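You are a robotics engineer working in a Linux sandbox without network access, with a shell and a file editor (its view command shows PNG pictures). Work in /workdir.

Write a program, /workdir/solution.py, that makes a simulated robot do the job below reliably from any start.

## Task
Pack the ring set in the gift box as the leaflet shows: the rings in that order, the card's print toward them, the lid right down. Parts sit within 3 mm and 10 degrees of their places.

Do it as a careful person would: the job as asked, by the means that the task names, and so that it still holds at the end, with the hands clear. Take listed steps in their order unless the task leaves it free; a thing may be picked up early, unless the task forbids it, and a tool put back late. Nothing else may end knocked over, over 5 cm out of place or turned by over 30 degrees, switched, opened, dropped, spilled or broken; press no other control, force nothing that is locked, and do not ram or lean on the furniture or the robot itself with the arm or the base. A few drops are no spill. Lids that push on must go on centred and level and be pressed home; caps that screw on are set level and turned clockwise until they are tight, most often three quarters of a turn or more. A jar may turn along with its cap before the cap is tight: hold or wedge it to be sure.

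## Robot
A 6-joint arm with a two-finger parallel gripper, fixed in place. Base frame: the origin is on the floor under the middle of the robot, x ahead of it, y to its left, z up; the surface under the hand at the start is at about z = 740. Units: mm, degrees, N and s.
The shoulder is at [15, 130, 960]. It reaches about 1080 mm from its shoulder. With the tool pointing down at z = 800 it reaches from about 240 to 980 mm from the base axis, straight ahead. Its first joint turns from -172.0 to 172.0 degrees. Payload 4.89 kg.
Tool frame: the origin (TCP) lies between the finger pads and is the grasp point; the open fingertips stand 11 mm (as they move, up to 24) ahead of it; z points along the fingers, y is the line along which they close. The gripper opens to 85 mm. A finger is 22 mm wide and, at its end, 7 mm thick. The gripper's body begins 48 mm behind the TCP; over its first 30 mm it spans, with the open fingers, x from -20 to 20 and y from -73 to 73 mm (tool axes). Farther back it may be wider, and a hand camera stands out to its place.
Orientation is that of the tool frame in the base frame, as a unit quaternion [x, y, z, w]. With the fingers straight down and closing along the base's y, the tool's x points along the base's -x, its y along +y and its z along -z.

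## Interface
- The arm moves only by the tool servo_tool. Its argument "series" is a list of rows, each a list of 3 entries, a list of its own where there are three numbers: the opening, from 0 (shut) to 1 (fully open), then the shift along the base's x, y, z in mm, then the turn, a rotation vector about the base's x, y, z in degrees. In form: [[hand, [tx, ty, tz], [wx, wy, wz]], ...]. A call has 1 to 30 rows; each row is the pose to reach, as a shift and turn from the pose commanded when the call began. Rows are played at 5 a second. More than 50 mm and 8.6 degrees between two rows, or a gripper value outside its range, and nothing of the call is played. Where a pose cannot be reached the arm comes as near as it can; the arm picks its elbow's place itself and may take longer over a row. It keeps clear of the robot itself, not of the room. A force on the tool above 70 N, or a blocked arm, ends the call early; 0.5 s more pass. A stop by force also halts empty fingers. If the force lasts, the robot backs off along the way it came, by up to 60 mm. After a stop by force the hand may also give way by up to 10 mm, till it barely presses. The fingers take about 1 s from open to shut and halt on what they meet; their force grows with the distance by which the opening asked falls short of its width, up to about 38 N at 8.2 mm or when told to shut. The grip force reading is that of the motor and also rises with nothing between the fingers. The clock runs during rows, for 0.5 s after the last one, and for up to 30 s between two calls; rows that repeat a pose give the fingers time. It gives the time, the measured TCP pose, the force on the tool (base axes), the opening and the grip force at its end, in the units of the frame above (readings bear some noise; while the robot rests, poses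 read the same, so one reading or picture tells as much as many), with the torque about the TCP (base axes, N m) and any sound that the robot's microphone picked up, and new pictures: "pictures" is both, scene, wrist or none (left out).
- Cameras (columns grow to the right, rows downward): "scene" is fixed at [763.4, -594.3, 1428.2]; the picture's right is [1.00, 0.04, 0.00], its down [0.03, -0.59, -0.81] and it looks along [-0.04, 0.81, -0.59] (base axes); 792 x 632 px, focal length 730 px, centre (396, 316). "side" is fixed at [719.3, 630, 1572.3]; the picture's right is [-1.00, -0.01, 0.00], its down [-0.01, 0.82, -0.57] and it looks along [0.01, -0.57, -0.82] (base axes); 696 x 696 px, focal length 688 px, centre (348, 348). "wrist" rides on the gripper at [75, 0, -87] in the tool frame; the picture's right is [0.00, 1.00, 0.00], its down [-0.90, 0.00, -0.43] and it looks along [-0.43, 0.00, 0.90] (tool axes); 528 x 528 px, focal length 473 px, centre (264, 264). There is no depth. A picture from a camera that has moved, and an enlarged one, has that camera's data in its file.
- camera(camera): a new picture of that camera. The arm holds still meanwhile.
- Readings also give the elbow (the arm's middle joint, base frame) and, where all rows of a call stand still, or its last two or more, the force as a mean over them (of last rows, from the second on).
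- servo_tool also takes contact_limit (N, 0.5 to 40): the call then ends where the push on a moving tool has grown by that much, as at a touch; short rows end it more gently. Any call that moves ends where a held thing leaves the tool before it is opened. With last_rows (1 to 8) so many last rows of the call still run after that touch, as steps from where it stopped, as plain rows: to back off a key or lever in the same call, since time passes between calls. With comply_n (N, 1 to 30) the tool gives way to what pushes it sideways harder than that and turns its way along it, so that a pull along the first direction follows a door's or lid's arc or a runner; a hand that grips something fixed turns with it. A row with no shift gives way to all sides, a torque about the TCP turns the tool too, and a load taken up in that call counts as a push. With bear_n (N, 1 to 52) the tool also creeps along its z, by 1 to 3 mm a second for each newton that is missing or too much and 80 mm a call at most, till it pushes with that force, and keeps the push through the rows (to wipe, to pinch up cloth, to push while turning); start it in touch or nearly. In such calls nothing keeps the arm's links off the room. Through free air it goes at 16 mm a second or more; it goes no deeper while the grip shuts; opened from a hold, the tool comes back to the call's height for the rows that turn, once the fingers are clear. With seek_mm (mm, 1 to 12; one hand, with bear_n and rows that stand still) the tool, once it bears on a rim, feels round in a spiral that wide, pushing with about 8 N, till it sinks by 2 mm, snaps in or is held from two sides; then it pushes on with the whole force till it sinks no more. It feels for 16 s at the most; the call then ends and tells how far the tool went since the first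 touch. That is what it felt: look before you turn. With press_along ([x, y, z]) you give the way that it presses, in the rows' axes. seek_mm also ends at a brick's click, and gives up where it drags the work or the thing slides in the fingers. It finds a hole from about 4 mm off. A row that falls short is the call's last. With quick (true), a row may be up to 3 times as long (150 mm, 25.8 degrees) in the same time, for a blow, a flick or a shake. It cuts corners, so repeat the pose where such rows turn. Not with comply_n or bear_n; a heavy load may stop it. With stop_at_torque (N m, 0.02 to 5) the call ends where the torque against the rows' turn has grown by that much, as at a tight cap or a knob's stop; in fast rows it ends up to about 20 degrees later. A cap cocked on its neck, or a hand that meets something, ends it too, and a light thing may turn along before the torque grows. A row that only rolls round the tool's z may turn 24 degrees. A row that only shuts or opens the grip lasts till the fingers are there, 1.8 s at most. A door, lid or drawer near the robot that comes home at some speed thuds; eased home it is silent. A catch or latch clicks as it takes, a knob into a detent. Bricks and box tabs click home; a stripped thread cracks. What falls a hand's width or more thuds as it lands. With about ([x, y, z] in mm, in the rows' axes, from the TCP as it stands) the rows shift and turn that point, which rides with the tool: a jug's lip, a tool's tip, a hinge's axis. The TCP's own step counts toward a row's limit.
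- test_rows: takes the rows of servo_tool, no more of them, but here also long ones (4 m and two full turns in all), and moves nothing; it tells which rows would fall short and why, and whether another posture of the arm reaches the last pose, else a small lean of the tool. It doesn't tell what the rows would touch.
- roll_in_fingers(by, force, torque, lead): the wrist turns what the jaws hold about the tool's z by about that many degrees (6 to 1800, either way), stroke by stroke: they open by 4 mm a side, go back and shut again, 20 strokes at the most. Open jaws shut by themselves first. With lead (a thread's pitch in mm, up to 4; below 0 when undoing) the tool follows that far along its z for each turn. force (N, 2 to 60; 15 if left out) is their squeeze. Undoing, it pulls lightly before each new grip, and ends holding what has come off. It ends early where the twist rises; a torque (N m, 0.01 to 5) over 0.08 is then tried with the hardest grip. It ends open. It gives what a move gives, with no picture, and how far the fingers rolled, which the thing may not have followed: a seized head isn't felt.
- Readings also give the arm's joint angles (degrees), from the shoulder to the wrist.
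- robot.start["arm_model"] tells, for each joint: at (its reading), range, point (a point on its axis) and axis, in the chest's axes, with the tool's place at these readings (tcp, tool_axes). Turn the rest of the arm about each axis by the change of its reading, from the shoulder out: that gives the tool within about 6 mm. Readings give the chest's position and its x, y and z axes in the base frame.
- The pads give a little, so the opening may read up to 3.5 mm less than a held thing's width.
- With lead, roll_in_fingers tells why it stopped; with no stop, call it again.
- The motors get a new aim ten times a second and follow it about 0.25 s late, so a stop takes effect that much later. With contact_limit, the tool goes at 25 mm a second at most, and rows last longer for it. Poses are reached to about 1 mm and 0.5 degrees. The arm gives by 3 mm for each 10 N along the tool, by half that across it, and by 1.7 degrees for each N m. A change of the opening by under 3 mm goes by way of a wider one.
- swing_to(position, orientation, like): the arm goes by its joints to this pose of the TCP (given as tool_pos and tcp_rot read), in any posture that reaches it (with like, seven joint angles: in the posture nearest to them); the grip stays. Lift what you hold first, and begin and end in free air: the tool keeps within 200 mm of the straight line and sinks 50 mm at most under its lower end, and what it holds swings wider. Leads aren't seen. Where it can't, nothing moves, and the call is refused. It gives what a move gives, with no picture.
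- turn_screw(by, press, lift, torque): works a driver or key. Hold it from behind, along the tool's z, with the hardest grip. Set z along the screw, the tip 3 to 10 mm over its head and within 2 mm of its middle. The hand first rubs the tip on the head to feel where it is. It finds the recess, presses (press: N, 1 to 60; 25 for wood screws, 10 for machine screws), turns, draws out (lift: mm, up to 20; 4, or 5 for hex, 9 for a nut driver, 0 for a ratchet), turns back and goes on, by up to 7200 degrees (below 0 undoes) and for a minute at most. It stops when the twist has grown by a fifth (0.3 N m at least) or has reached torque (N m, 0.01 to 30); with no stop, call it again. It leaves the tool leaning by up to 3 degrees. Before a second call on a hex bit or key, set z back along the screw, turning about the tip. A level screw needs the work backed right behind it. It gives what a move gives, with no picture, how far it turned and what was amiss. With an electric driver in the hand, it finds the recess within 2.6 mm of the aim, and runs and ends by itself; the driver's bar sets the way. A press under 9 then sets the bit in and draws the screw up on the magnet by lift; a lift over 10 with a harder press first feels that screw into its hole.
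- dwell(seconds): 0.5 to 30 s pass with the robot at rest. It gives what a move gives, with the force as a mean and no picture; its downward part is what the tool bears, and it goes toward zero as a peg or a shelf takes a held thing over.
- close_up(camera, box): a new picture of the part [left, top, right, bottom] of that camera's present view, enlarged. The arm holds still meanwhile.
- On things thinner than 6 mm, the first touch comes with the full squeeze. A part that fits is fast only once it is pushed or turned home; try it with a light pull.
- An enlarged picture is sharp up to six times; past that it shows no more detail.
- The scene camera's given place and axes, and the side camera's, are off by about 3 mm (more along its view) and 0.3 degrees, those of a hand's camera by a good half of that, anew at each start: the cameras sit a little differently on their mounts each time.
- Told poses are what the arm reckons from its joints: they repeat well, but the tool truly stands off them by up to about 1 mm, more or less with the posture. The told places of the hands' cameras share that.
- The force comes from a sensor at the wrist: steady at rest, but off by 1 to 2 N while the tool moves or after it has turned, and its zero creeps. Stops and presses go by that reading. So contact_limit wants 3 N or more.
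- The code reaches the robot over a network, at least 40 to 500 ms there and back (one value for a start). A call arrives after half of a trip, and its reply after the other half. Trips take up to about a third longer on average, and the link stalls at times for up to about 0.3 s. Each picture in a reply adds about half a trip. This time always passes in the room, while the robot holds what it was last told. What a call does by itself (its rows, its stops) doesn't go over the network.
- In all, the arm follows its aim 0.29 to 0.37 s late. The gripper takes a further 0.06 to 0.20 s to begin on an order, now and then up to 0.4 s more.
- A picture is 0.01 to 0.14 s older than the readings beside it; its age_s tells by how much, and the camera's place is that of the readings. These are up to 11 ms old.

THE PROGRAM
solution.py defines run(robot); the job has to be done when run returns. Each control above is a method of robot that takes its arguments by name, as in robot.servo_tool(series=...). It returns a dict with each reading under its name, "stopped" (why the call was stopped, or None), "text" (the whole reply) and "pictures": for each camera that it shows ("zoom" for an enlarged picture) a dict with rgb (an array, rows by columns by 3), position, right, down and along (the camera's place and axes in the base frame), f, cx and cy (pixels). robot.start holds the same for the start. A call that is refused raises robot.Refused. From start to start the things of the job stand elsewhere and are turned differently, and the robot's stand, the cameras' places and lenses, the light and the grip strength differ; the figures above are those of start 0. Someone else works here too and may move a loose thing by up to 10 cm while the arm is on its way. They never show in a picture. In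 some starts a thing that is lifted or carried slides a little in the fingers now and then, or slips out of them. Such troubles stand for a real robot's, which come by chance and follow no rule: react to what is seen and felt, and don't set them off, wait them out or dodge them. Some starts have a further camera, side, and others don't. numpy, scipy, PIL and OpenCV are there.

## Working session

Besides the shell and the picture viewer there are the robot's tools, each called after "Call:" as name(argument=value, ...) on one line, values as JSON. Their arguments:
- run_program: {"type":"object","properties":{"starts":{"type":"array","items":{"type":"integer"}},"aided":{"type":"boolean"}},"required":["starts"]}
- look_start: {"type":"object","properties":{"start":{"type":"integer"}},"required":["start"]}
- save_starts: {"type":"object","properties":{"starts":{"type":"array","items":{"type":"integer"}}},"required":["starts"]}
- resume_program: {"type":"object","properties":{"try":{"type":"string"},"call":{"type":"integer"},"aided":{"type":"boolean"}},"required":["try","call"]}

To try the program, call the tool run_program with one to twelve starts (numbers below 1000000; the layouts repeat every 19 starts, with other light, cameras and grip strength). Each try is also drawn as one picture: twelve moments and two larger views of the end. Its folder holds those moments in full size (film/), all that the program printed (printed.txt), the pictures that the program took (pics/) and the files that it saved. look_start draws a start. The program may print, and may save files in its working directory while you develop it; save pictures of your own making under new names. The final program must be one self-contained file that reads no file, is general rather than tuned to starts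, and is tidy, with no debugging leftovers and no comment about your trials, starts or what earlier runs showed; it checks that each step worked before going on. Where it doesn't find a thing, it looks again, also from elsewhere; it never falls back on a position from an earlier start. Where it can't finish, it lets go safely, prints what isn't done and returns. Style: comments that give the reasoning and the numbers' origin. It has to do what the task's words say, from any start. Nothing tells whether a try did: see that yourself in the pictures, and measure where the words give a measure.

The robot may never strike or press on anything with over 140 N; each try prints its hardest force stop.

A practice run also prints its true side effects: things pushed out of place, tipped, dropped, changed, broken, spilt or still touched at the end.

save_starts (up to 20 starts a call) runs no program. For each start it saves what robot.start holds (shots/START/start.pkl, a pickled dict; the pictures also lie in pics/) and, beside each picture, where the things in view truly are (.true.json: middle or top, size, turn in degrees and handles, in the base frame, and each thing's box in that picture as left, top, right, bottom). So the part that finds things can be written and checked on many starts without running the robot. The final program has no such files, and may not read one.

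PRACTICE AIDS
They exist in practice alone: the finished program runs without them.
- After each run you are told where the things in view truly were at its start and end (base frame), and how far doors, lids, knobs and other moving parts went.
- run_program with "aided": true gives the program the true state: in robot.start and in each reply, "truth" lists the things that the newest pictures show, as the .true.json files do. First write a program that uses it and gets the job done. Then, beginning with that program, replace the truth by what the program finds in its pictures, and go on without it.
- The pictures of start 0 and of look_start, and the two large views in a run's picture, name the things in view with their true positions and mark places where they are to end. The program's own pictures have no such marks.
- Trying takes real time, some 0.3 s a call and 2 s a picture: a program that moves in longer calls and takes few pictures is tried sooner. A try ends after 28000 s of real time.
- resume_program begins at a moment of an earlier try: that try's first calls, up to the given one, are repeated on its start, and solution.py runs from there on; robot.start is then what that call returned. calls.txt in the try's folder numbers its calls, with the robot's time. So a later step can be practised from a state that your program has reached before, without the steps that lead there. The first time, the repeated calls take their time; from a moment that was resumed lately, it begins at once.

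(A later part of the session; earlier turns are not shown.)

```bash
cd /workdir; sed -n 900,1330p solution.py
```

```text
def block_skin(block, spacing):
    """Points all over a block's faces."""
    T, size = block
    ticks = [np.linspace(-.5, .5, int(np.ceil(s / spacing)) + 1) for s in size]
    grid = np.stack(np.meshgrid(*ticks), -1).reshape(-1, 3)
    return apply(T, grid[np.abs(grid).max(1) > .499] * size)


def hand_skin(opening):
    """Points on the hand: close together on the fingers, which go among the parts."""
    return np.concatenate([block_skin(block, 5.5 if min(block[1]) < 10 else 16)
                           for block in hand_blocks(opening)])


def finger_outline(opening):
    """The edges of the finger pads that the wrist camera sees against the table."""
    tip, lines = fingertip(opening), []
    grazing = unit([tip + 83, 0, 68])  # square to the line of sight over the near corner
    for side in (-1, 1):
        inner, out = Y * side * opening / 2, Y * side
        corner = inner + [6, 0, tip - 5] + 5 * grazing  # the corners have a 5 mm radius
        lines += [line(inner + [-11, 0, tip - 6], inner + [-11, 0, tip - 31], -out, 2),
                  line(inner + [-6, 0, tip], inner + [6, 0, tip], -out, 1.5),
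                  line(corner + out, corner + 5.5 * out, grazing, .4),
                  line(inner + 6.6 * out + [11, 0, tip - 5],
                       inner + 6.6 * out + [11, 0, tip - 13], out, 1.5)]
    return lambda eye: joined(*lines)


# --------------------------------------------------------------------------- the arm
class Arm:
    """Moves the tool to poses in the base frame and takes pictures."""

    def __init__(self, robot):
        self.robot = robot
        self.model = robot.start["arm_model"]
        self.chest = pose(None, robot.start["chest position"])
        self.reading = robot.start
        self.bias = np.zeros(3)  # from the tool's told place to where its camera's puts it
        self.aim = self.measured
        self.opening = min(FULL_OPENING, self.width)
        self.mount_error = {name: pose() for name in robot.start["pictures"]}
        self.lenses = {name: View(p, pose()) for name, p in robot.start["pictures"].items()}
        self.fixed_cameras = [name for name in self.lenses if name != "wrist"]

    @property
    def measured(self):
        return pose(Rotation.from_quat(self.reading["tcp_rot"]).as_matrix(),
                    self.reading["tool_pos"] + self.bias)

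    @property
    def width(self):
        return self.reading["gripper_width"]

    def forward(self, angles):
        """The tool's pose, and a point and the axis of each joint, at these angles."""
        T, model, points, axes = self.chest, self.model, [], []
        for angle, at, point, axis in zip(angles, model["at"], model["point"], model["axis"]):
            points.append(apply(T, point))
            axes.append(T[:3, :3] @ axis)
            turn = spin(axis, angle - at)
            turn[:3, 3] = point - turn[:3, :3] @ point
            T = T @ turn
        tool = pose(np.transpose(model["tool_axes"]), model["tcp"])
        return T @ tool, np.array(points), np.array(axes)

    def joints_for(self, tool):
        """Joint angles that reach the pose, elbow up and clear of the stops, or None."""
        swing = heading(tool[:3, 3]) - 10  # the shoulder sits to the left of the first axis
        angles = np.array([swing, 30, 0, 90, 120, 90, swing - heading(tool[:3, 1]) + 90])
        for _ in range(25):
            T, points, axes = self.forward(angles)
            miss = step_between(T, tool)
            if np.abs(miss).max() < .05:
                angles[6] = (angles[6] + 180) % 360 - 180
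                low, high = np.transpose(self.model["range"])
                free = np.minimum(angles - low, high - angles)[high > low]
                return angles if free.min() > 6 else None
            rates = np.c_[np.radians(np.cross(axes, T[:3, 3] - points)), axes].T
            step = np.linalg.lstsq(rates, miss, rcond=1e-6)[0]
            angles = angles + step * min(1, 25 / np.abs(step).max())
        return None

    def play(self, poses, **options):
        """Go through the poses, one row each. Gives why the arm stopped early, or None."""
        for first in range(0, len(poses), 20):  # 20 rows turn by less than half a turn
            chunk = poses[first:first + 20]
            steps = [step_between(self.aim, T) for T in chunk]
            rows = [[float(self.opening / FULL_OPENING), s[:3].tolist(), s[3:].tolist()]
                    for s in steps]
            self.reading = self.robot.servo_tool(series=rows, **options)
            self.aim = chunk[-1]
            if self.reading["stopped"] or gap(self.aim, self.measured)[0] > 8:
                self.aim = self.measured
                return self.reading["stopped"] or "the arm fell short"
        return None

    @staticmethod
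    def straight(start, end, stride):
        """Poses along a straight way, at most stride mm and 8 degrees apart."""
        distance, angle = gap(start, end)
        count = int(max(distance / stride, angle / 8)) + 1
        return [nudged(start, step_between(start, end) * (k + 1) / count) for k in range(count)]

    def move(self, tool, stride=15.0, **options):
        return self.play(self.straight(self.aim, tool, stride) + [tool], **options)

    def settle(self, tool, narrow):
        """Come to a pose within 0.2 mm in one direction; joint friction leaves up to 0.7."""
        for _ in range(5):
            self.move(tool, 5)
            miss = step_between(tool, self.measured)[:3] * [1, 1, 0]
            if abs(miss @ narrow) < .2 and np.linalg.norm(miss) < .45:
                break
            self.aim = shift(*.7 * miss) @ tool
        self.aim = tool

    def seek(self):
        """Bear down lightly on a rim and feel round for the opening."""
        self.play([self.aim] * 5, bear_n=4, seek_mm=4, press_along=[0, 0, -1])
        self.aim = self.measured

    def travel(self, tool, height):
        """Go up to the height, across and down to the pose.

        The tool turns as the joints would, so the wrist never runs into its stop.
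        """
        up, over = (shift(0, 0, max(0, height - T[2, 3])) @ T for T in (self.aim, tool))
        start, end = np.array(self.reading["joint angles"], float), self.joints_for(tool)
        if end is None:
            raise Trouble("a pose is out of the arm's reach")
        for T in (up, over):  # at full stretch the arm has to draw in as it rises
            for _ in range(12):
                if np.hypot(*T[:2, 3]) > 900 and self.joints_for(T) is None:
                    T[:2, 3] *= .995
        count = int(max(gap(up, over)[0] / 35, np.abs(end - start)[3:].max() / 7.5)) + 1
        across = [up]
        for share in np.arange(1, count) / count:
            axes = self.forward(start + share * (end - start))[0][:3, :3]
            across.append(pose(axes, up[:3, 3] + share * (over - up)[:3, 3]))
        # The arm lags, so it waits for a row at each corner lest it cut it.
        legs = [(self.aim, up, 20), (up, up, 1),
                *((a, b, 36) for a, b in zip(across, across[1:] + [over])),
                (over, over, 1), (over, tool, 20), (tool, tool, 1)]
        stopped = self.play([T for leg in legs for T in self.straight(*leg)])
        if stopped:
            raise Trouble(stopped.split(";")[0])

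    def set_opening(self, opening):
        self.opening = float(np.clip(opening, 0, FULL_OPENING))
        self.play([self.aim])

    def view(self, camera="wrist", around=None, span=None):
        """A new picture; with around and span, enlarged to span mm round that point."""
        lens = self.lenses[camera]
        told = self.aim @ WRIST_CAMERA if camera == "wrist" else lens.told
        lens.camera = told @ self.mount_error[camera]
        if around is None:
            reply = self.robot.camera(camera=camera)
        else:
            around = np.asarray(around, float)
            # More than six times shows nothing further.
            share = np.clip(span * lens.f / lens.depth(around) / lens.size.min(), 1 / 6, .99)
            half = share * lens.size / 2
            middle = np.clip(lens.project(around), half, lens.size - half)
            box = [int(round(edge)) for edge in np.r_[middle - half, middle + half]]
            reply = self.robot.close_up(camera=camera, box=box)
            # In glaring light an enlargement washes out sooner than the whole picture does.
            if share > .4 and (reply["pictures"]["zoom"]["rgb"].min(2) > 248).mean() > .4:
                reply = self.robot.camera(camera=camera)
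        view = View(next(iter(reply["pictures"].values())), self.mount_error[camera])
        if camera == "wrist":  # the camera's place is told more finely than the tool's
            self.aim = view.told @ inv(WRIST_CAMERA)
            self.bias = self.aim[:3, 3] - self.reading["tool_pos"]
        view.blocks = placed(self.aim, hand_blocks(self.width))
        return view


# ------------------------------------------------------------------------- the bench
OUTLINES = {"box": box_outline, "pad": pad_outline, "card": card_outline, "lid": lid_outline,
            "holder": holder_outline, **dict.fromkeys(STONE_COLOURS, ring_outline)}
SIZES = {"box": BOX, "pad": PAD, "card": CARD, "lid": LID, "holder": HOLDER, "rack": RACK}
RING_BLOCKS = [(pose(), (2 * BAND, 2 * BAND_HALF_WIDTH, 2 * BAND)),
               (shift(0, 0, STONE_Z), 2 * STONE)]
BLOCKS = {**{name: [(pose(), size)] for name, size in SIZES.items()},
          **dict.fromkeys(STONE_COLOURS, RING_BLOCKS)}
# Right fits agree by 0.85 or more, the faint lid's by 0.75; wrong ones by far less.
SURE = {"box": .7, "pad": .7, "card": .75, "lid": .6, **dict.fromkeys(STONE_COLOURS, .8)}
# Side of the enlarged picture that holds a part with some room round it.
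SPANS = {"box": 160, "pad": 160, "card": 100, "lid": 175, **dict.fromkeys(STONE_COLOURS, 64)}
# How far each part goes into its opening; the lid goes over the pad, down to the box's rim.
DEPTHS = {"pad": BOX[2] - BOX_FLOOR, "card": CARD_SLOT_DEPTH, "lid": BOX_FLOOR + PAD[2] - BOX[2],
          **dict.fromkeys(STONE_COLOURS, RING_SLOT_DEPTH)}
PAD_IN_BOX = shift(0, 0, BOX_FLOOR + (PAD[2] - BOX[2]) / 2)
SEARCHES = {"box": box_candidates, "pad": pad_candidates, "card": card_candidates,
            "lid": lid_candidates}
LOOKS = {"box": lambda *_: True, "pad": functools.partial(is_pale, PAD), "card": is_card,
         "lid": functools.partial(is_pale, LID)}
MEASURES = {"box": measure_box,
            "pad": functools.partial(measure_block, pad_candidates, PAD, pad_body_outline),
            "card": functools.partial(measure_block, card_candidates, CARD, card_outline),
            "lid": functools.partial(measure_block, lid_candidates, LID, lid_outline),
            **{colour: functools.partial(measure_ring, colour=colour) for colour in STONE_COLOURS}}


def lowest_point(name, T):
    if name not in STONE_COLOURS:
        return apply(T, corners(BLOCKS[name][0][1]))[:, 2].min()
    band = apply(T, band_curve(64)[0])[:, 2].min() - BAND_HALF_WIDTH * abs(T[2, 1])
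    return min(band, apply(T, stone_surface(-T[2, :3]))[2])


def highest_point(name, T):
    return -lowest_point(name, spin(X, 180) @ T)


def joint_outline(members, eye):
    """Box and pad among the members (name -> pose), less what the other members hide."""
    pieces = []
    for name in sorted({"box", "pad"} & set(members)):
        T = members[name]
        points, along, outward = OUTLINES[name](apply(inv(T), eye))
        points, along, outward = apply(T, points), along @ T[:3, :3].T, outward @ T[:3, :3].T
        others = [placed(members[other], BLOCKS[other]) for other in members if other != name]
        free = ~hidden(points, eye, itertools.chain(*others))
        pieces.append((points[free], along[free], outward[free]))
    return joined(*pieces)


class Bench:
    """What stands where. It moves the wrist camera about to find that out."""

    def __init__(self, arm):
        self.arm = arm
        self.board = self.leaflet = self.grey = None
        self.things = {}    # name -> pose when last measured
        self.ways = {}      # name -> from where to where it was last carried
        self.misses = []    # the tool's poses at which a grip has failed
        self.overview = []  # the latest pictures of the whole board

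    def supposing(self, things):
        """The same bench with other things on it, to plan ahead."""
        other = copy.copy(self)
        other.things = things
        return other

    # ---- room to move
    def floors(self, rise=0.0):
        """Table and board; the board a little wider, for the error of its pose."""
        board = shift(0, 0, rise) @ self.board
        return [(board @ shift(0, 0, -BOARD[2] - 200), (3000, 3000, 400)),
                (board @ shift(0, 0, -BOARD[2] / 2), BOARD + (3, 3, 0))]

    def obstacles(self, *but):
        blocks = []
        if self.leaflet is not None:
            blocks.append((self.leaflet @ shift(0, 0, -40), (LEAFLET[0] + 30, LEAFLET[1] + 20, 96)))
        for name, T in self.things.items():
            if name not in but:
                blocks += placed(T, BLOCKS[name])
        return blocks

    @property
    def card_in_holder(self):
        return self.things["holder"] @ shift(0, 0, (HOLDER[2] + CARD[2]) / 2 - HOLDER_SLOT_DEPTH)

    def effort(self, tool, angles=None):
        """Degrees that the joints turn to reach a pose; None if the arm has no room there."""
        goal = self.arm.joints_for(tool)
        if goal is None:
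            return None
        # The wrist's three housings each fit in a ball of 75 mm radius.
        wrist = np.r_[self.arm.forward(goal)[1][4:6], [apply(tool, (0, 0, -242))]]
        if clearance(wrist, self.floors() + self.obstacles()).min() < 85:
            return None
        return np.abs(goal - (self.arm.reading["joint angles"] if angles is None else angles)).max()

    def go(self, tool, hanging=0.0):
        """Travel to a pose with the fingers, or what hangs so far below the TCP, clear."""
        tops = [BOARD_Z + LID[2]] + [highest_point(name, T) for name, T in self.things.items()]
        if not (hanging or {"pad", "lid"} <= set(self.things)):  # one may have fallen on its end
            tops.append(BOARD_Z + LID[0])
        self.arm.travel(tool, max(tops) + 10 + max(28, hanging))

    # ---- looking
    def look_at(self, point, distance, lean, dislike):
        """Aim the wrist camera at a point, leaning by about that much from straight down.

        dislike(camera pose) weighs the directions to look from, in degrees of detour.
        """
        skin, options = hand_skin(FULL_OPENING)[::3], []
        for more, yaw in itertools.product((0, 12, 24), range(0, 360, 30)):
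            camera = (shift(*point) @ spin(Z, heading(self.board[:3, 1]) + yaw)
                      @ spin(Y, 180 - lean - more) @ spin(Z, 90) @ shift(0, 0, -distance))
            tool = camera @ inv(WRIST_CAMERA)
            effort = self.effort(tool)
            if effort is not None and clearance(apply(tool, skin), self.obstacles()).min() > 20:
                options.append((.3 * effort + 3 * more + dislike(camera), tool))
        if not options:
            raise Trouble("no place to look from")
        self.go(min(options, key=lambda option: option[0])[1])
        if self.arm.opening < FULL_OPENING:
            self.arm.set_opening(FULL_OPENING)

    def look_along_board(self, x, y, distance, lean, yaw=0):
        """A whole picture of a place on the board, looking toward its y turned by yaw."""
        wanted = (self.board @ spin(Z, yaw))[:3, 1]
        self.look_at(apply(self.board, (x, y, 0)), distance, lean,
                     lambda camera: -400 * unit(camera[:2, 1]) @ wanted[:2])
        return self.arm.view()

    def find_board(self):
        """The board's rough pose from the fixed cameras, or else from high above."""
        for bearing in (None, 0, 30, -30):
            if bearing is not None:
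                self.arm.travel(spin(Z, bearing) @ shift(480, 0, 1200) @ spin(Y, 180), 0)
            rating, board = max((found for camera in self.arm.lenses
                                 for found in board_candidates(self.arm.view(camera))),
                                key=lambda found: found[0])
            if rating > .5:
                # Its front, with the rack, is toward the robot.
                self.board = board if board[:3, 1] @ board[:3, 3] > 0 else board @ spin(Z, 180)
                return
        raise Stuck("the packing board is not to be seen")

    def survey(self, round_=0, enlarged=False):
        """Pictures of the board and the table round it; later rounds look from elsewhere.

        Enlarged, their quarters show even the sliver of a stone that its band covers.
        """
        y, lean, yaw = ((-25, 5, 0), (-90, 20, -90), (-70, 20, 90), (50, 15, 0))[round_]
        self.overview = []
        for x in (-240, -30, 200):
            view = self.look_along_board(x, y, 390, lean, yaw)
            self.overview.append(view)
            for quarter in itertools.product((.25, .75), repeat=2) if enlarged else ():
                middle = view.at_height(view.size * quarter, BOARD_Z)
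                self.overview.append(self.arm.view("wrist", middle, .6 * view.depth(middle)))

    def get_bearings(self):
        """Find board, leaflet and box, and calibrate the wrist camera. Gives the rings' order."""
        self.find_board()
        view = self.look_along_board(0, 0, 390, 5)
        self.grey = np.median(view.flattened(view.rgb, self.board, (300, 160), 3), (0, 1))
        self.grey *= min(1, 255 / 1.4 / self.grey.max())  # white stands out even where it clips
        order = self.study_leaflet()
        others = (self.look_along_board(0, 0, 390, 15, yaw) for yaw in (0, 60, -60))
        if not any(map(self.calibrate, itertools.chain([view], others))):
            raise Stuck("the gift box is not to be seen")
        if not any(map(self.measure_board, range(4))):
            raise Stuck("the board's edges are not to be seen")
        return order

    def calibrate(self, overview):
        """Measure the box and the wrist camera's mount together. Tells whether they fit.

        The fingers show where the camera sits; the box, seen from three sides, how it points.
        """
        arm, views, fingers = self.arm, [], []
        near = box_candidates(overview, self.grey, self.board[:3, 3], 500)[0][1][:3, 3]
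        x, y, _ = apply(inv(self.board), near)
        for yaw in (90, 0, -90):
            views.append(self.look_along_board(x, y, 210, 25.5, yaw))
            fingers.append((views[-1], finger_outline(arm.width), arm.aim))
            views.append(arm.view("wrist", near, SPANS["box"]))
        arm.set_opening(40)
        views.append(arm.view())
        fingers.append((views[-1], finger_outline(arm.width), arm.aim))
        fit_mount(views, fingers)
        _, box = measure_box(views[1::2], self.grey, near)
        error, box = fit_mount(views, fingers, box_outline, box)
        # Each picture has to agree: the box may have been moved between them.
        if (agreement(box_outline, box, views) < SURE["box"]
                or any(agreement(box_outline, box, [view]) < .4 for view in views)):
            return False
        arm.mount_error["wrist"] = error
        self.things["box"] = turned_like(level(box), self.board)
        return True

    def measure_board(self, round_):
        """Fit the board, which gives rack and card holder too. Tells whether its edges show."""
        self.survey(round_)
        self.board[2, 3] = lowest_point("box", self.things["box"])
        guesses = [self.board @ shift(x, y, 0) for x in range(-24, 25, 8) for y in (-8, 0, 8)]
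        rating, board = best_fit(board_outline, guesses, self.overview, (12, 10) + NARROWING,
                                 (30, 30, .01, .001, .001, 5))
        if rating < .4:
            return False
        self.board = level(board)
        self.things.update(rack=self.board @ shift(*RACK_AT), holder=self.board @ shift(*HOLDER_AT))
        return True

    def study_leaflet(self):
        for x, y in ((0, 300), (120, 280), (-100, 280), (60, 360)):
            view = self.look_along_board(x, y, 600, 42)
            self.leaflet = find_leaflet(view, self.grey, self.board)
            order = self.leaflet is not None and read_leaflet(view, self.grey, self.leaflet)
            if order:
                return order
        raise Stuck("the leaflet cannot be read")

    def likely_places(self, name):
        """Where the overview shows something like that part, most likely first."""
        rated, printed = [], [(self.leaflet, (LEAFLET[0] + 20, LEAFLET[1] + 20, 6))]
        for view in self.overview:
            if name in STONE_COLOURS:
                found = [(area, shift(*view.at_height(pixel, BOARD_Z + 8)))
                         for area, pixel in stone_sightings(view, self.grey, name)]
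            else:
                found = SEARCHES[name](view, self.grey, view.at_height(view.centre, BOARD_Z), 520)
            if name == "lid":  # other things show four edges too, but not the lid's body
                found = [best_fit(lid_outline, tipped(T, LID), self.overview, NARROWING[:7])
                         for _, T in found]
            for rating, T in found:
                below = view.at_height([view.project(T[:3, 3])], TABLE_Z)
                if rating > .3 and not hidden(below, view.eye, printed)[0]:
                    rated.append((rating, T))
        return [T[:3, 3] for _, T in distinct(rated, 2, 25, 180)]

    def has_room(self, name, T):
        """Whether a block at that pose rests on something without being sunk into it."""
        block = T, SIZES[name]
        solid = self.floors() + [(self.things["rack"], RACK)]
        fixtures = self.obstacles(*set(self.things) - {"rack", "holder"})
        box = self.things.get("box", pose())[:3, 3]
        return (clearance(block_skin(block, 8), solid).min() > -4
                and lowest_point(name, T) < BOARD_Z + 55  # the top of the packed set
                and clearance(T[:3, 3], fixtures) > -2
                and (name in ("pad", "box") or block_distance(box, block) > 0))
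```

```bash
cd /workdir; sed -n 1330,1760p solution.py
```

```text
                and (name in ("pad", "box") or block_distance(box, block) > 0))

    def readings(self, name, views, near, expected, earlier):
        """(rating, pose) by ever wider searches: the expected pose, level ones, any at all.

        The wider the search, the better a wrong pose may agree by chance, and the more
        is taken off its rating, unless it was found with fewer pictures too (earlier).
        """
        outline = pad_body_outline if name == "pad" else OUTLINES[name]

        def rate(T):
            if T is None:
                return 0
            if name in STONE_COLOURS:  # known by its stone's colour, even if a slot hides the rest
                return agreement(outline, T, views, slack=True)
            likely = self.has_room(name, T) and LOOKS[name](views, self.grey, T)
            return agreement(outline, T, views, .5, slack=True) if likely else 0

        if expected is not None:
            # Nudged by a few mm, a block still has edges along much of its old outline.
            hops = [pose()] + BLOCK_HOPS * (name in SIZES)
            fits = [fit(outline, expected @ hop, views, (3,) + CLOSE, (1, 1, 1, 3, 3, 3))
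                    for hop in hops]
            ratings = [rate(T) + .08 * (T is fits[0]) for T in fits]
            yield max(ratings), fits[np.argmax(ratings)]
        _, T = MEASURES[name](views, self.grey, near)
        yield rate(T), T
        if name in ("pad", "card", "lid"):
            fits = [fit(outline, guess, views, NARROWING[3:])
                    for guess in tumbled_blocks(views, SIZES[name], self.floors())]
            _, T = polished(outline, sorted(fits, key=rate)[-1:], views, CLOSE, BLOCK_HOPS, .6)
            if T is not None:
                doubt = .03 if any(within(T, other, 2, 181) for other in earlier) else .1
                yield rate(T) - doubt, T if T[2, 2] > 0 else T @ spin(X, 180)
                earlier.append(T)

    def close_views(self, near, span, blocks, lean=28, face=None):
        """Look at a place from four sides in turn; yields the pictures so far, from two on.

        With face, the normal of a flat part, its two sides are seen by turns.
        """
        views, small = [], span <= SPANS["card"]
        probes = near + corners((14, 14, 14)) * small

        def dislike(camera):
            sight = camera[:3, 2]
            alike = max((sight @ view.camera[:3, 2] for view in views), default=0)
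            cost = 1200 * max(0, alike - .8) + 60 * hidden(probes, camera[:3, 3], blocks).mean()
            return cost + 200 * (face is not None and (-1) ** len(views) * sight @ face < .25)

        for _ in range(4):
            self.look_at(near, 200 if small else 225, lean, dislike)
            views.append(self.arm.view("wrist", near, span))
            views[-1].blocks += blocks
            if len(views) > 1:
                yield views

    def measure(self, name, near, expected=None, span=None):
        """Look for a part at a place, and note its pose. Tells whether it is there."""
        earlier, span, lean = [], span or SPANS[name], 35 if name == "card" else 28
        face = expected[:3, 1] if name == "card" and expected is not None else None
        for views in self.close_views(near, span, self.obstacles(name, "lid"), lean, face):
            best = 0
            for rating, T in self.readings(name, views, near, expected, earlier):
                if rating > SURE[name] - .05 * (len(views) - 2):
                    self.things[name] = (by_its_print(views, self.grey, T) if name == "card" else
                                         by_its_slots(views, T) if name == "pad" else
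                                         level(T) if name == "box" else T)
                    return True
                best = max(best, rating)
            if best < .35 and len(views) > 1 + (span > SPANS[name]):
                break
        return False

    def follow_box(self, contents):
        """Measure box and contents as one body that may have slid. Tells whether it is there.

        One by one they are easily fitted to each other's edges, which run side by side.
        """
        was, names = self.things["box"], ("box", *contents)
        members = {name: inv(was) @ T for name, T in self.things.items() if name in names}
        outline = functools.partial(joint_outline, members)
        guesses = [was @ shift(x, y, 0) for x in range(-28, 29, 7) for y in (0, -7, 7)]
        for views in self.close_views(was[:3, 3], SPANS["lid"], self.obstacles(*names, "lid")):
            _, box = best_fit(outline, guesses, views, NARROWING, (9, 9, .1, .01, .01, 9))
            if agreement(outline, box, views, slack=True) > SURE["box"] - .05 * len(views):
                self.things.update({name: box @ T for name, T in members.items()})
                return True
        return False

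    def locate(self, name, hint=None):
        """Measure a part where it was, at the hint, where it fell, or where a survey shows it."""
        was = self.things.get(name, self.card_in_holder if name == "card" else None)
        for _, T in distinct([(0, T) for T in (was, hint) if T is not None], 2, 2, 5):
            if self.measure(name, T[:3, 3] + 4 * Z, T):
                return
        self.things.pop(name, None)
        if name in self.ways and name not in STONE_COLOURS:
            start, end = self.ways[name]
            for x, y, _ in np.linspace(end, start, int(np.linalg.norm(end - start) / 100 + 1.6)):
                if self.measure(name, np.array([x, y, BOARD_Z + 20]), span=240):
                    return
        for round_ in range(4):
            if round_ or not self.overview:
                self.survey(round_, enlarged=name in STONE_COLOURS)
            if any(self.measure(name, near) for near in self.likely_places(name)):
                return
        raise Stuck(f"the {title(name)} is not to be seen")

    def still_there(self, name):
        T = self.things[name]
        for view in self.overview:
            if name in STONE_COLOURS:
                stone = apply(T, Z * STONE_Z)
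                if any(np.linalg.norm(view.at_height(pixel, stone[2]) - stone) < 7
                       for _, pixel in stone_sightings(view, self.grey, name)):
                    return True
            elif view.shows(T[:3, 3], 40):
                view = copy.copy(view)
                view.blocks = view.blocks + self.obstacles(name, "lid")
                if agreement(OUTLINES[name], T, [view], slack=True) > SURE[name] / 2:
                    return True
        return False


# ----------------------------------------------------------------------------- grips
class Grip:
    """A way to hold a part: the tool's pose in the part's frame, and how it rates.

    The pads close along `closing` on `point`, which lies `depth` behind the fingertips
    and `aside` off the fingers' middle. They come and go `spare` wider than the part.
    For a pinch, the tips first go on down by feel to what the part lies on.
    """

    def __init__(self, point, closing, approach, width, depth, aside, spare, cost, pinch=False):
        axes = np.stack([np.cross(closing, approach), closing, approach], 1)
        self.planned = pose(axes, point) @ shift(-aside, 0, depth - fingertip(width))
        self.tool = self.planned  # until it is measured in the fingers
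        self.width, self.spare, self.cost, self.pinch = width, spare, cost, pinch
        self.least = max(width - 3.5, width / 3)  # the pads give, so the opening reads less

    def displaced(self, move, cost, give=0):
        """The same grip elsewhere on the part, at a further cost; it may close `give` farther."""
        other = copy.copy(self)
        other.planned = other.tool = move @ self.tool
        other.cost, other.least = self.cost + cost, self.least - give
        return other


def leaning(axis, degrees, way=-Z):
    return apply(spin(axis, degrees), way)


def face_grips(size, depth, spares, offsets, leans, face=Z):
    """Grips across a block from one of its long faces, leaning along its length."""
    closing = np.cross(face, X)
    for way, lean, x, spare in itertools.product((1, -1), leans, offsets, spares):
        # The tips' lower corner is what goes `depth` below the face.
        height = np.abs(face) @ size / 2 - depth + 11 * abs(np.sin(np.radians(lean)))
        yield Grip(x * X + height * face, way * closing, leaning(closing, lean, -face),
                   np.abs(closing) @ size, 0, 0, spare,
                   .7 * abs(lean) + abs(x) + 10 * (spare < spares[0]))


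# (depth, aside) at the corners of the tips: a slanting finger gets low with those alone.
CORNER_HOLDS = [(edge, side * (11 - edge)) for edge in (5, 3.5, 2.6, 2.1, 1.7) for side in (1, -1)]


def stone_grips(leans):
    """Across the stone: the only grip that leaves room for the rings in the next slots."""
    for way, lean, aside, spare in itertools.product((1, -1), leans, (0, 4, -4, 7, -7), (9, 4)):
        yield Grip(Z * STONE_Z, way * Y, leaning(Y, lean), 11, 5, aside, spare,
                   min(abs(lean), 60) / 2 + 2 * abs(aside) + 8 * (spare < 9))


def band_grips():
    """Across the band's two flat sides, from any direction: for rings that lie or lean."""
    for way, lean, height, (depth, aside), spare in itertools.product(
            (1, -1), range(0, 360, 10), (2, 5, -2), CORNER_HOLDS + [(5, 0), (2.5, 0)], (9, 4)):
        # Held below its middle, a ring is top-heavy and may swing.
        yield Grip(Z * height, way * X, leaning(X, lean), 2 * BAND, depth, aside, spare,
                   30 / depth + abs(aside) / 2 + height + 25 * (height < 0) + 8 * (spare < 9))


def crown_grips():
    """From the stone's top to the band's bottom: for rings that lean sideways on something."""
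    top = STONE_Z + STONE[2]
    for way, lean, aside, spare in itertools.product(
            (1, -1), range(0, 360, 15), (0, 7.5, -7.5), (9, 4)):
        yield Grip(Z * (top - BAND) / 2, way * Z, leaning(Z, lean, Y), top + BAND, 3.5, aside,
                   spare, 60 + abs(aside) + 8 * (spare < 9))


def hoop_grips():
    """Across the band's width, away from the stone: for rings that stand on their side."""
    for way, lean, spare in itertools.product((1, -1), range(90, 271, 15), (9, 4)):
        approach = leaning(Y, lean)
        yield Grip(-4 * Z - 4 * approach, way * Y, approach, 2 * BAND_HALF_WIDTH, 0, 0, spare,
                   25 + 8 * (spare < 9))


def span_grips():
    """Down on a lying ring and across it at any angle: for tight places."""
    band, normals = band_curve(64)
    rim = np.r_[band, stone_surface(normals)] * [1, 0, 1]
    for closing in (leaning(Y, angle) for angle in range(0, 360, 15)):
        ends = rim[np.argsort(rim @ closing)[[0, -1]]]
        width, skew = (round(np.ptp(ends @ way), 1) for way in (closing, np.cross(closing, Y)))
        # A lying ring rests on band and stone, and so slopes by 9 degrees.
        for side, slope, aside, spare in itertools.product((Y, -Y), (-9, 9), (0, 1, -1), (9, 4)):
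            if skew < width / 3:  # or it would twist out of the fingers
                yield Grip(ends.mean(0), leaning(X, slope, closing), leaning(X, slope, side), width,
                           2, aside * (8 - skew / 2), spare,
                           30 + 2 * skew + 6 * abs(aside) + 8 * (spare < 9), pinch=True)


def edge_grips():
    """Across a fallen card, wherever its edges stand free: the tips are too round to pinch it."""
    holds = ((5, 0), (5, 7), (5, -7), (5, 10), (5, -10), (2.6, 8.4), (2.6, -8.4))
    for way, closing, lean, end, (depth, aside), spare in itertools.product(
            (1, -1), (X, Z), np.arange(0, 360, 22.5), (0, .5, -.5, 1, -1), holds, (7, 4)):
        along = X + Z - closing
        yield Grip(end * along * (CARD / 2 - 1.5), way * closing, leaning(closing, lean, Y),
                   closing @ CARD, depth, aside, spare,
                   20 + 8 * abs(end) + abs(aside) + 4 * (5 - depth) + 8 * (spare < 7))


def askew_grips(size):
    """Rolled by 22 degrees, to reach a block that leans away. It may right itself in the grip."""
    extra = size[2] / 5  # what its upper corner adds to its width
    for grip in face_grips(size + Y * extra, 15, (16,), (0, 20, -20), (0, 15, -15, 30, -30)):
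        yield from (grip.displaced(spin(X, roll), 40, extra) for roll in (22, -22))


def wall_grips():
    """On one wall of a lid that lies open side up, with no room beside the other."""
    wall = np.array([LID[0], LID_WALL, LID[2]])
    for grip, side in itertools.product(face_grips(wall, 14, (9,), (0,), (0, 25, -25)), (1, -1)):
        yield grip.displaced(shift(0, side * (LID[1] - LID_WALL) / 2, 0), 90)


def final_grips(name):
    """The grips with which a part can go into its place; those that lean reach farther."""
    leans, offsets = (0, 10, -10, 20, -20, 32, -32), (0, 12, -12, 25, -25)
    if name == "pad":  # 10 mm of it stand above the box's rim
        return list(face_grips(PAD, 8, (16, 7), offsets, leans))
    if name == "lid":
        return list(face_grips(LID, 20, (16, 7), offsets, leans))
    if name == "card":  # held high, so that the fingers' backs stay above the stones
        return [*face_grips(CARD, 9, (7, 4), offsets[:1], leans), *edge_grips()]
    return list(stone_grips(range(-45, 46, 15)))


def all_grips(name):
    """Also the grips for moving a part aside, or turning it by up to a right angle."""
    leans = (0, 45, -45)
    if name in STONE_COLOURS:
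        more = [band_grips(), span_grips(), hoop_grips(), crown_grips(),
                stone_grips((60, -60, 90, -90))]
    elif name == "card":
        more = [face_grips(CARD, 12, (9,), (0, 12, -12, 24, -24), leans, face) for face in (Z, -Z)]
    else:
        more = [face_grips(SIZES[name], 19, (16, 7), (0, 25, -25), leans, face)
                for face in (Z, -Z, Y, -Y)]
        more += [askew_grips(SIZES[name]), wall_grips() if name == "lid" else ()]
    return final_grips(name) + list(itertools.chain(*more))


def backed_off(tool, distance):
    """The pose that much higher, moved so that the pads slide along what they held."""
    closing = tool[:3, 1]
    return shift(*distance * unit(Z - closing * closing[2])) @ tool


def slant_cost(tool):
    return (180 - tilt(tool)) ** 2 / 100


@functools.lru_cache(maxsize=None)
def swept_skin(width, spare):
    return np.r_[hand_skin(width + spare), hand_skin(width)]


def tightness(tool, grip, floors, blocks):
    """A cost for the hand's lack of room at a pose; infinite if it has none."""
    skin = swept_skin(grip.width, grip.spare)
    points = apply(tool, skin)
    if clearance(points, floors).min() < .6:
        return np.inf
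    # Parts of the hand far from the tips are known less well, and swing wider.
    doubt = np.clip(-skin[:, 2] / 15, 0, 6)
    room = (clearance(points, blocks) - doubt).min()
    return np.inf if room < .4 else 30 / min(room, 5) - 6


def plan(bench, name, grips, goals, limit=140):
    """The cheapest (grip, goal) under the limit with room for the hand at both ends, or None."""
    part, blocks = bench.things[name], bench.obstacles(name)
    # The arm's idea of height drifts by up to 1 mm over the table. The part rests on
    # board or table, so it shows their height right here.
    low = lowest_point(name, part) - bench.board[2, 3]
    rise = min((low, low + BOARD[2]), key=abs)
    floors = bench.floors(rise if abs(rise) < 2 else 0)
    least, best = limit, None
    ranked = sorted(((grip.cost + slant_cost(part @ grip.tool)
                      + min(slant_cost(goal @ grip.tool) for goal in goals), grip)
                     for grip in grips), key=lambda option: option[0])
    for cost, grip in ranked:
        if cost > least:
            break
        tool = part @ grip.tool
        # With the camera on the hand's lower side, the last look would be a grazing one.
        cost += tightness(tool, grip, floors, blocks) + 40 * max(0, -tool[2, 0])
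        cost += sum(20 * within(tool, miss, 2, 6) for miss in bench.misses)
        if cost >= least or None in (bench.effort(tool), bench.effort(backed_off(tool, 35))):
            continue
        cost += bench.effort(tool) / 60
        angles = bench.arm.joints_for(tool)
        for goal in goals:
            total = cost + tightness(goal @ grip.tool, grip, bench.floors(), blocks)
            effort = bench.effort(goal @ grip.tool, angles) if total < least else None
            if effort is not None and total + effort / 20 < least:
                least, best = total + effort / 20, (grip, goal)
    return best


def free_spot(bench, name):
    """The place on the board, near its middle, with the most room round the part."""
    spots = np.array([(x, y, 5) for x in range(-180, 190, 10) for y in range(-60, 60, 10)])
    half = X * (0 if name in STONE_COLOURS else (LID[0] - LID[1]) / 2)
    ends = apply(bench.board, [spots - half, spots, spots + half])
    room = clearance(ends, bench.obstacles(name)).min(0)
    x, y, _ = spots[np.argmax(np.minimum(room, 60) - np.abs(spots[:, 0]) / 12)]
    return bench.board @ shift(x, y, 0)


def resting_poses(bench, name):
    """Groups of poses to set a part down in: first upright on a free spot, or in its holder.

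    The others are for what one grip cannot turn that far. A ring is laid down, or set
    down leaning by 40 degrees so that it falls flat. Pad and lid go on end or side; the
    card is laid across its holder, where its edges stand free.
    """
    ring = name in STONE_COLOURS
    spots = [free_spot(bench, name) @ spin(Z, yaw) for yaw in range(0, 360, 30 if ring else 180)]
    if ring:
        lies = pose(bench.things[name][:3, :3])
        toppling = [spin(np.cross(lies[:3, 1], Z), roll) @ lies for roll in (40, -40)]
        choices = [(spots, [pose()]), (spots, [spin(X, 81), spin(X, -81)]), (spots, toppling)]
    elif name == "card":
        slots = [bench.card_in_holder @ shift(0, 0, -CARD[2] / 2) @ spin(Z, a) for a in (0, 180)]
        tops = [bench.things["holder"] @ shift(0, 0, HOLDER[2] / 2) @ spin(Z, a) for a in (90, -90)]
        choices = [(slots, [pose()]), (tops, [spin(X, 90), spin(X, -90)]), (slots, [spin(X, 180)])]
    else:
        choices = [(spots, [pose()]), (spots, [spin(Y, 90), spin(Y, -90)]),
                   (spots, [spin(X, roll) for roll in (90, -90, 180)])]
    return [[place @ shift(0, 0, -lowest_point(name, turn)) @ turn
             for place in places for turn in turns] for places, turns in choices]


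def plan_aside(bench, name, grips):
    """A plan that sets a part upright, else one after which that is possible, else any."""
    upright, *others = resting_poses(bench, name)
    for limit in (90, 140):  # costs above 90 mean a hand that leans by over 50 degrees
        found, detour = plan(bench, name, grips, upright, limit), None
        if found and not any(within(goal, bench.things[name], 8, 20) for goal in upright):
            return found
        for goals in others:
            is_new = not any(within(goal, bench.things[name], 8, 20) for goal in goals)
            while found := goals and plan(bench, name, grips, goals, limit):
                later = bench.supposing({**bench.things, name: found[1]})
                if plan(later, name, all_grips(name), upright, limit):
                    return found
                detour = detour or is_new and found
                goals = [goal for goal in goals if not within(goal, found[1], 20, 40)]
        if detour:
            return detour
    return None


class Slides:
    """Plans how the lid's rim moves a card that has fallen flat on the mat.

    Set over the card, the lid takes it along to where its top edge stands out over the
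    board's front edge. The lid's poses form a grid of 10 degrees by 3 mm by 3 mm.
    """
    OVERHANG = 11  # the fingers need 8 mm; at 16 the card would tip over

    def __init__(self, bench):
        self.board, self.blocks = bench.board, bench.obstacles("card", "lid")
        x, y = np.mgrid[-240:241, -111:112]
        ground = clearance(apply(self.board, np.dstack([x, y, 0 * x + 5])), self.blocks)
        room = []
        for turn in (spin(Z, yaw) for yaw in range(0, 360, 10)):
            footprint = np.zeros((129, 129), np.uint8)
            footprint[tuple(np.int32(block_skin((turn, LID), 3) + 64.5).T[:2])] = 1
            on_board = (np.abs(x) < 215) & (np.abs(y) < 106 - 40 * abs(turn[1, 0]))
            room.append((cv2.erode(np.float32(ground), footprint) * on_board)[::3, ::3])
        room = np.array(room)
        toll = np.where(room > 1.5, 8 / np.clip(room, 1, 8), np.inf)
        # Ways end facing the front, 36 mm short of it: the last push squares the card up.
        self.cost = np.full(room.shape, np.inf)
        self.cost[18, :, 14] = toll[18, :, 2:14].sum(1)
        for _ in range(120):
            self.cost = np.minimum(self.cost, minimum_filter(self.cost, 3, mode="wrap") + toll)

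    def lid_at(self, cell):
        yaw, x, y = cell
        return self.board @ shift(3 * x - 240, 3 * y - 111, LID[2] / 2) @ spin(Z, 10 * yaw)

    def around(self, cell, reach):
        """The cells near that one from which a way leads to the edge, cheapest first."""
        steps = itertools.product((-1, 0, 1), *[range(-reach, reach + 1)] * 2)
        cells = [tuple(np.add(cell, step) % self.cost.shape) for step in steps]
        return sorted((c for c in cells if self.cost[c] < np.inf), key=lambda c: self.cost[c])

    def to_edge(self, card):
        """The lid's way and the card's last pose; None if the lid does not fit over it."""
        lies = inv(self.board) @ card
        middle = (heading(lies[:3, 2]) - 90) / 10, (lies[0, 3] + 240) / 3, (lies[1, 3] + 111) / 3
        for cell in self.around(np.int32(np.round(middle)), 7):
            inside = apply(inv(self.lid_at(cell)) @ card, corners(CARD))
            if (np.abs(inside) < LID / 2 - LID_WALL - 2)[:, :2].all():
                cells = [cell]
                while self.cost[self.around(cells[-1], 1)[0]] < self.cost[cells[-1]]:
                    cells.append(self.around(cells[-1], 1)[0])
                way = [self.lid_at(cell) for cell in cells]
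                end = way[-1] @ shift(0, (BOARD[1] - CARD[2]) / 2 + self.OVERHANG - 69, 0)
                play = (LID[1] - CARD[2]) / 2 - LID_WALL
                way += Arm.straight(way[-1], end @ shift(0, play, 0), 3)
                face = spin(Y, 180) if card[2, 1] > 0 else pose()
```

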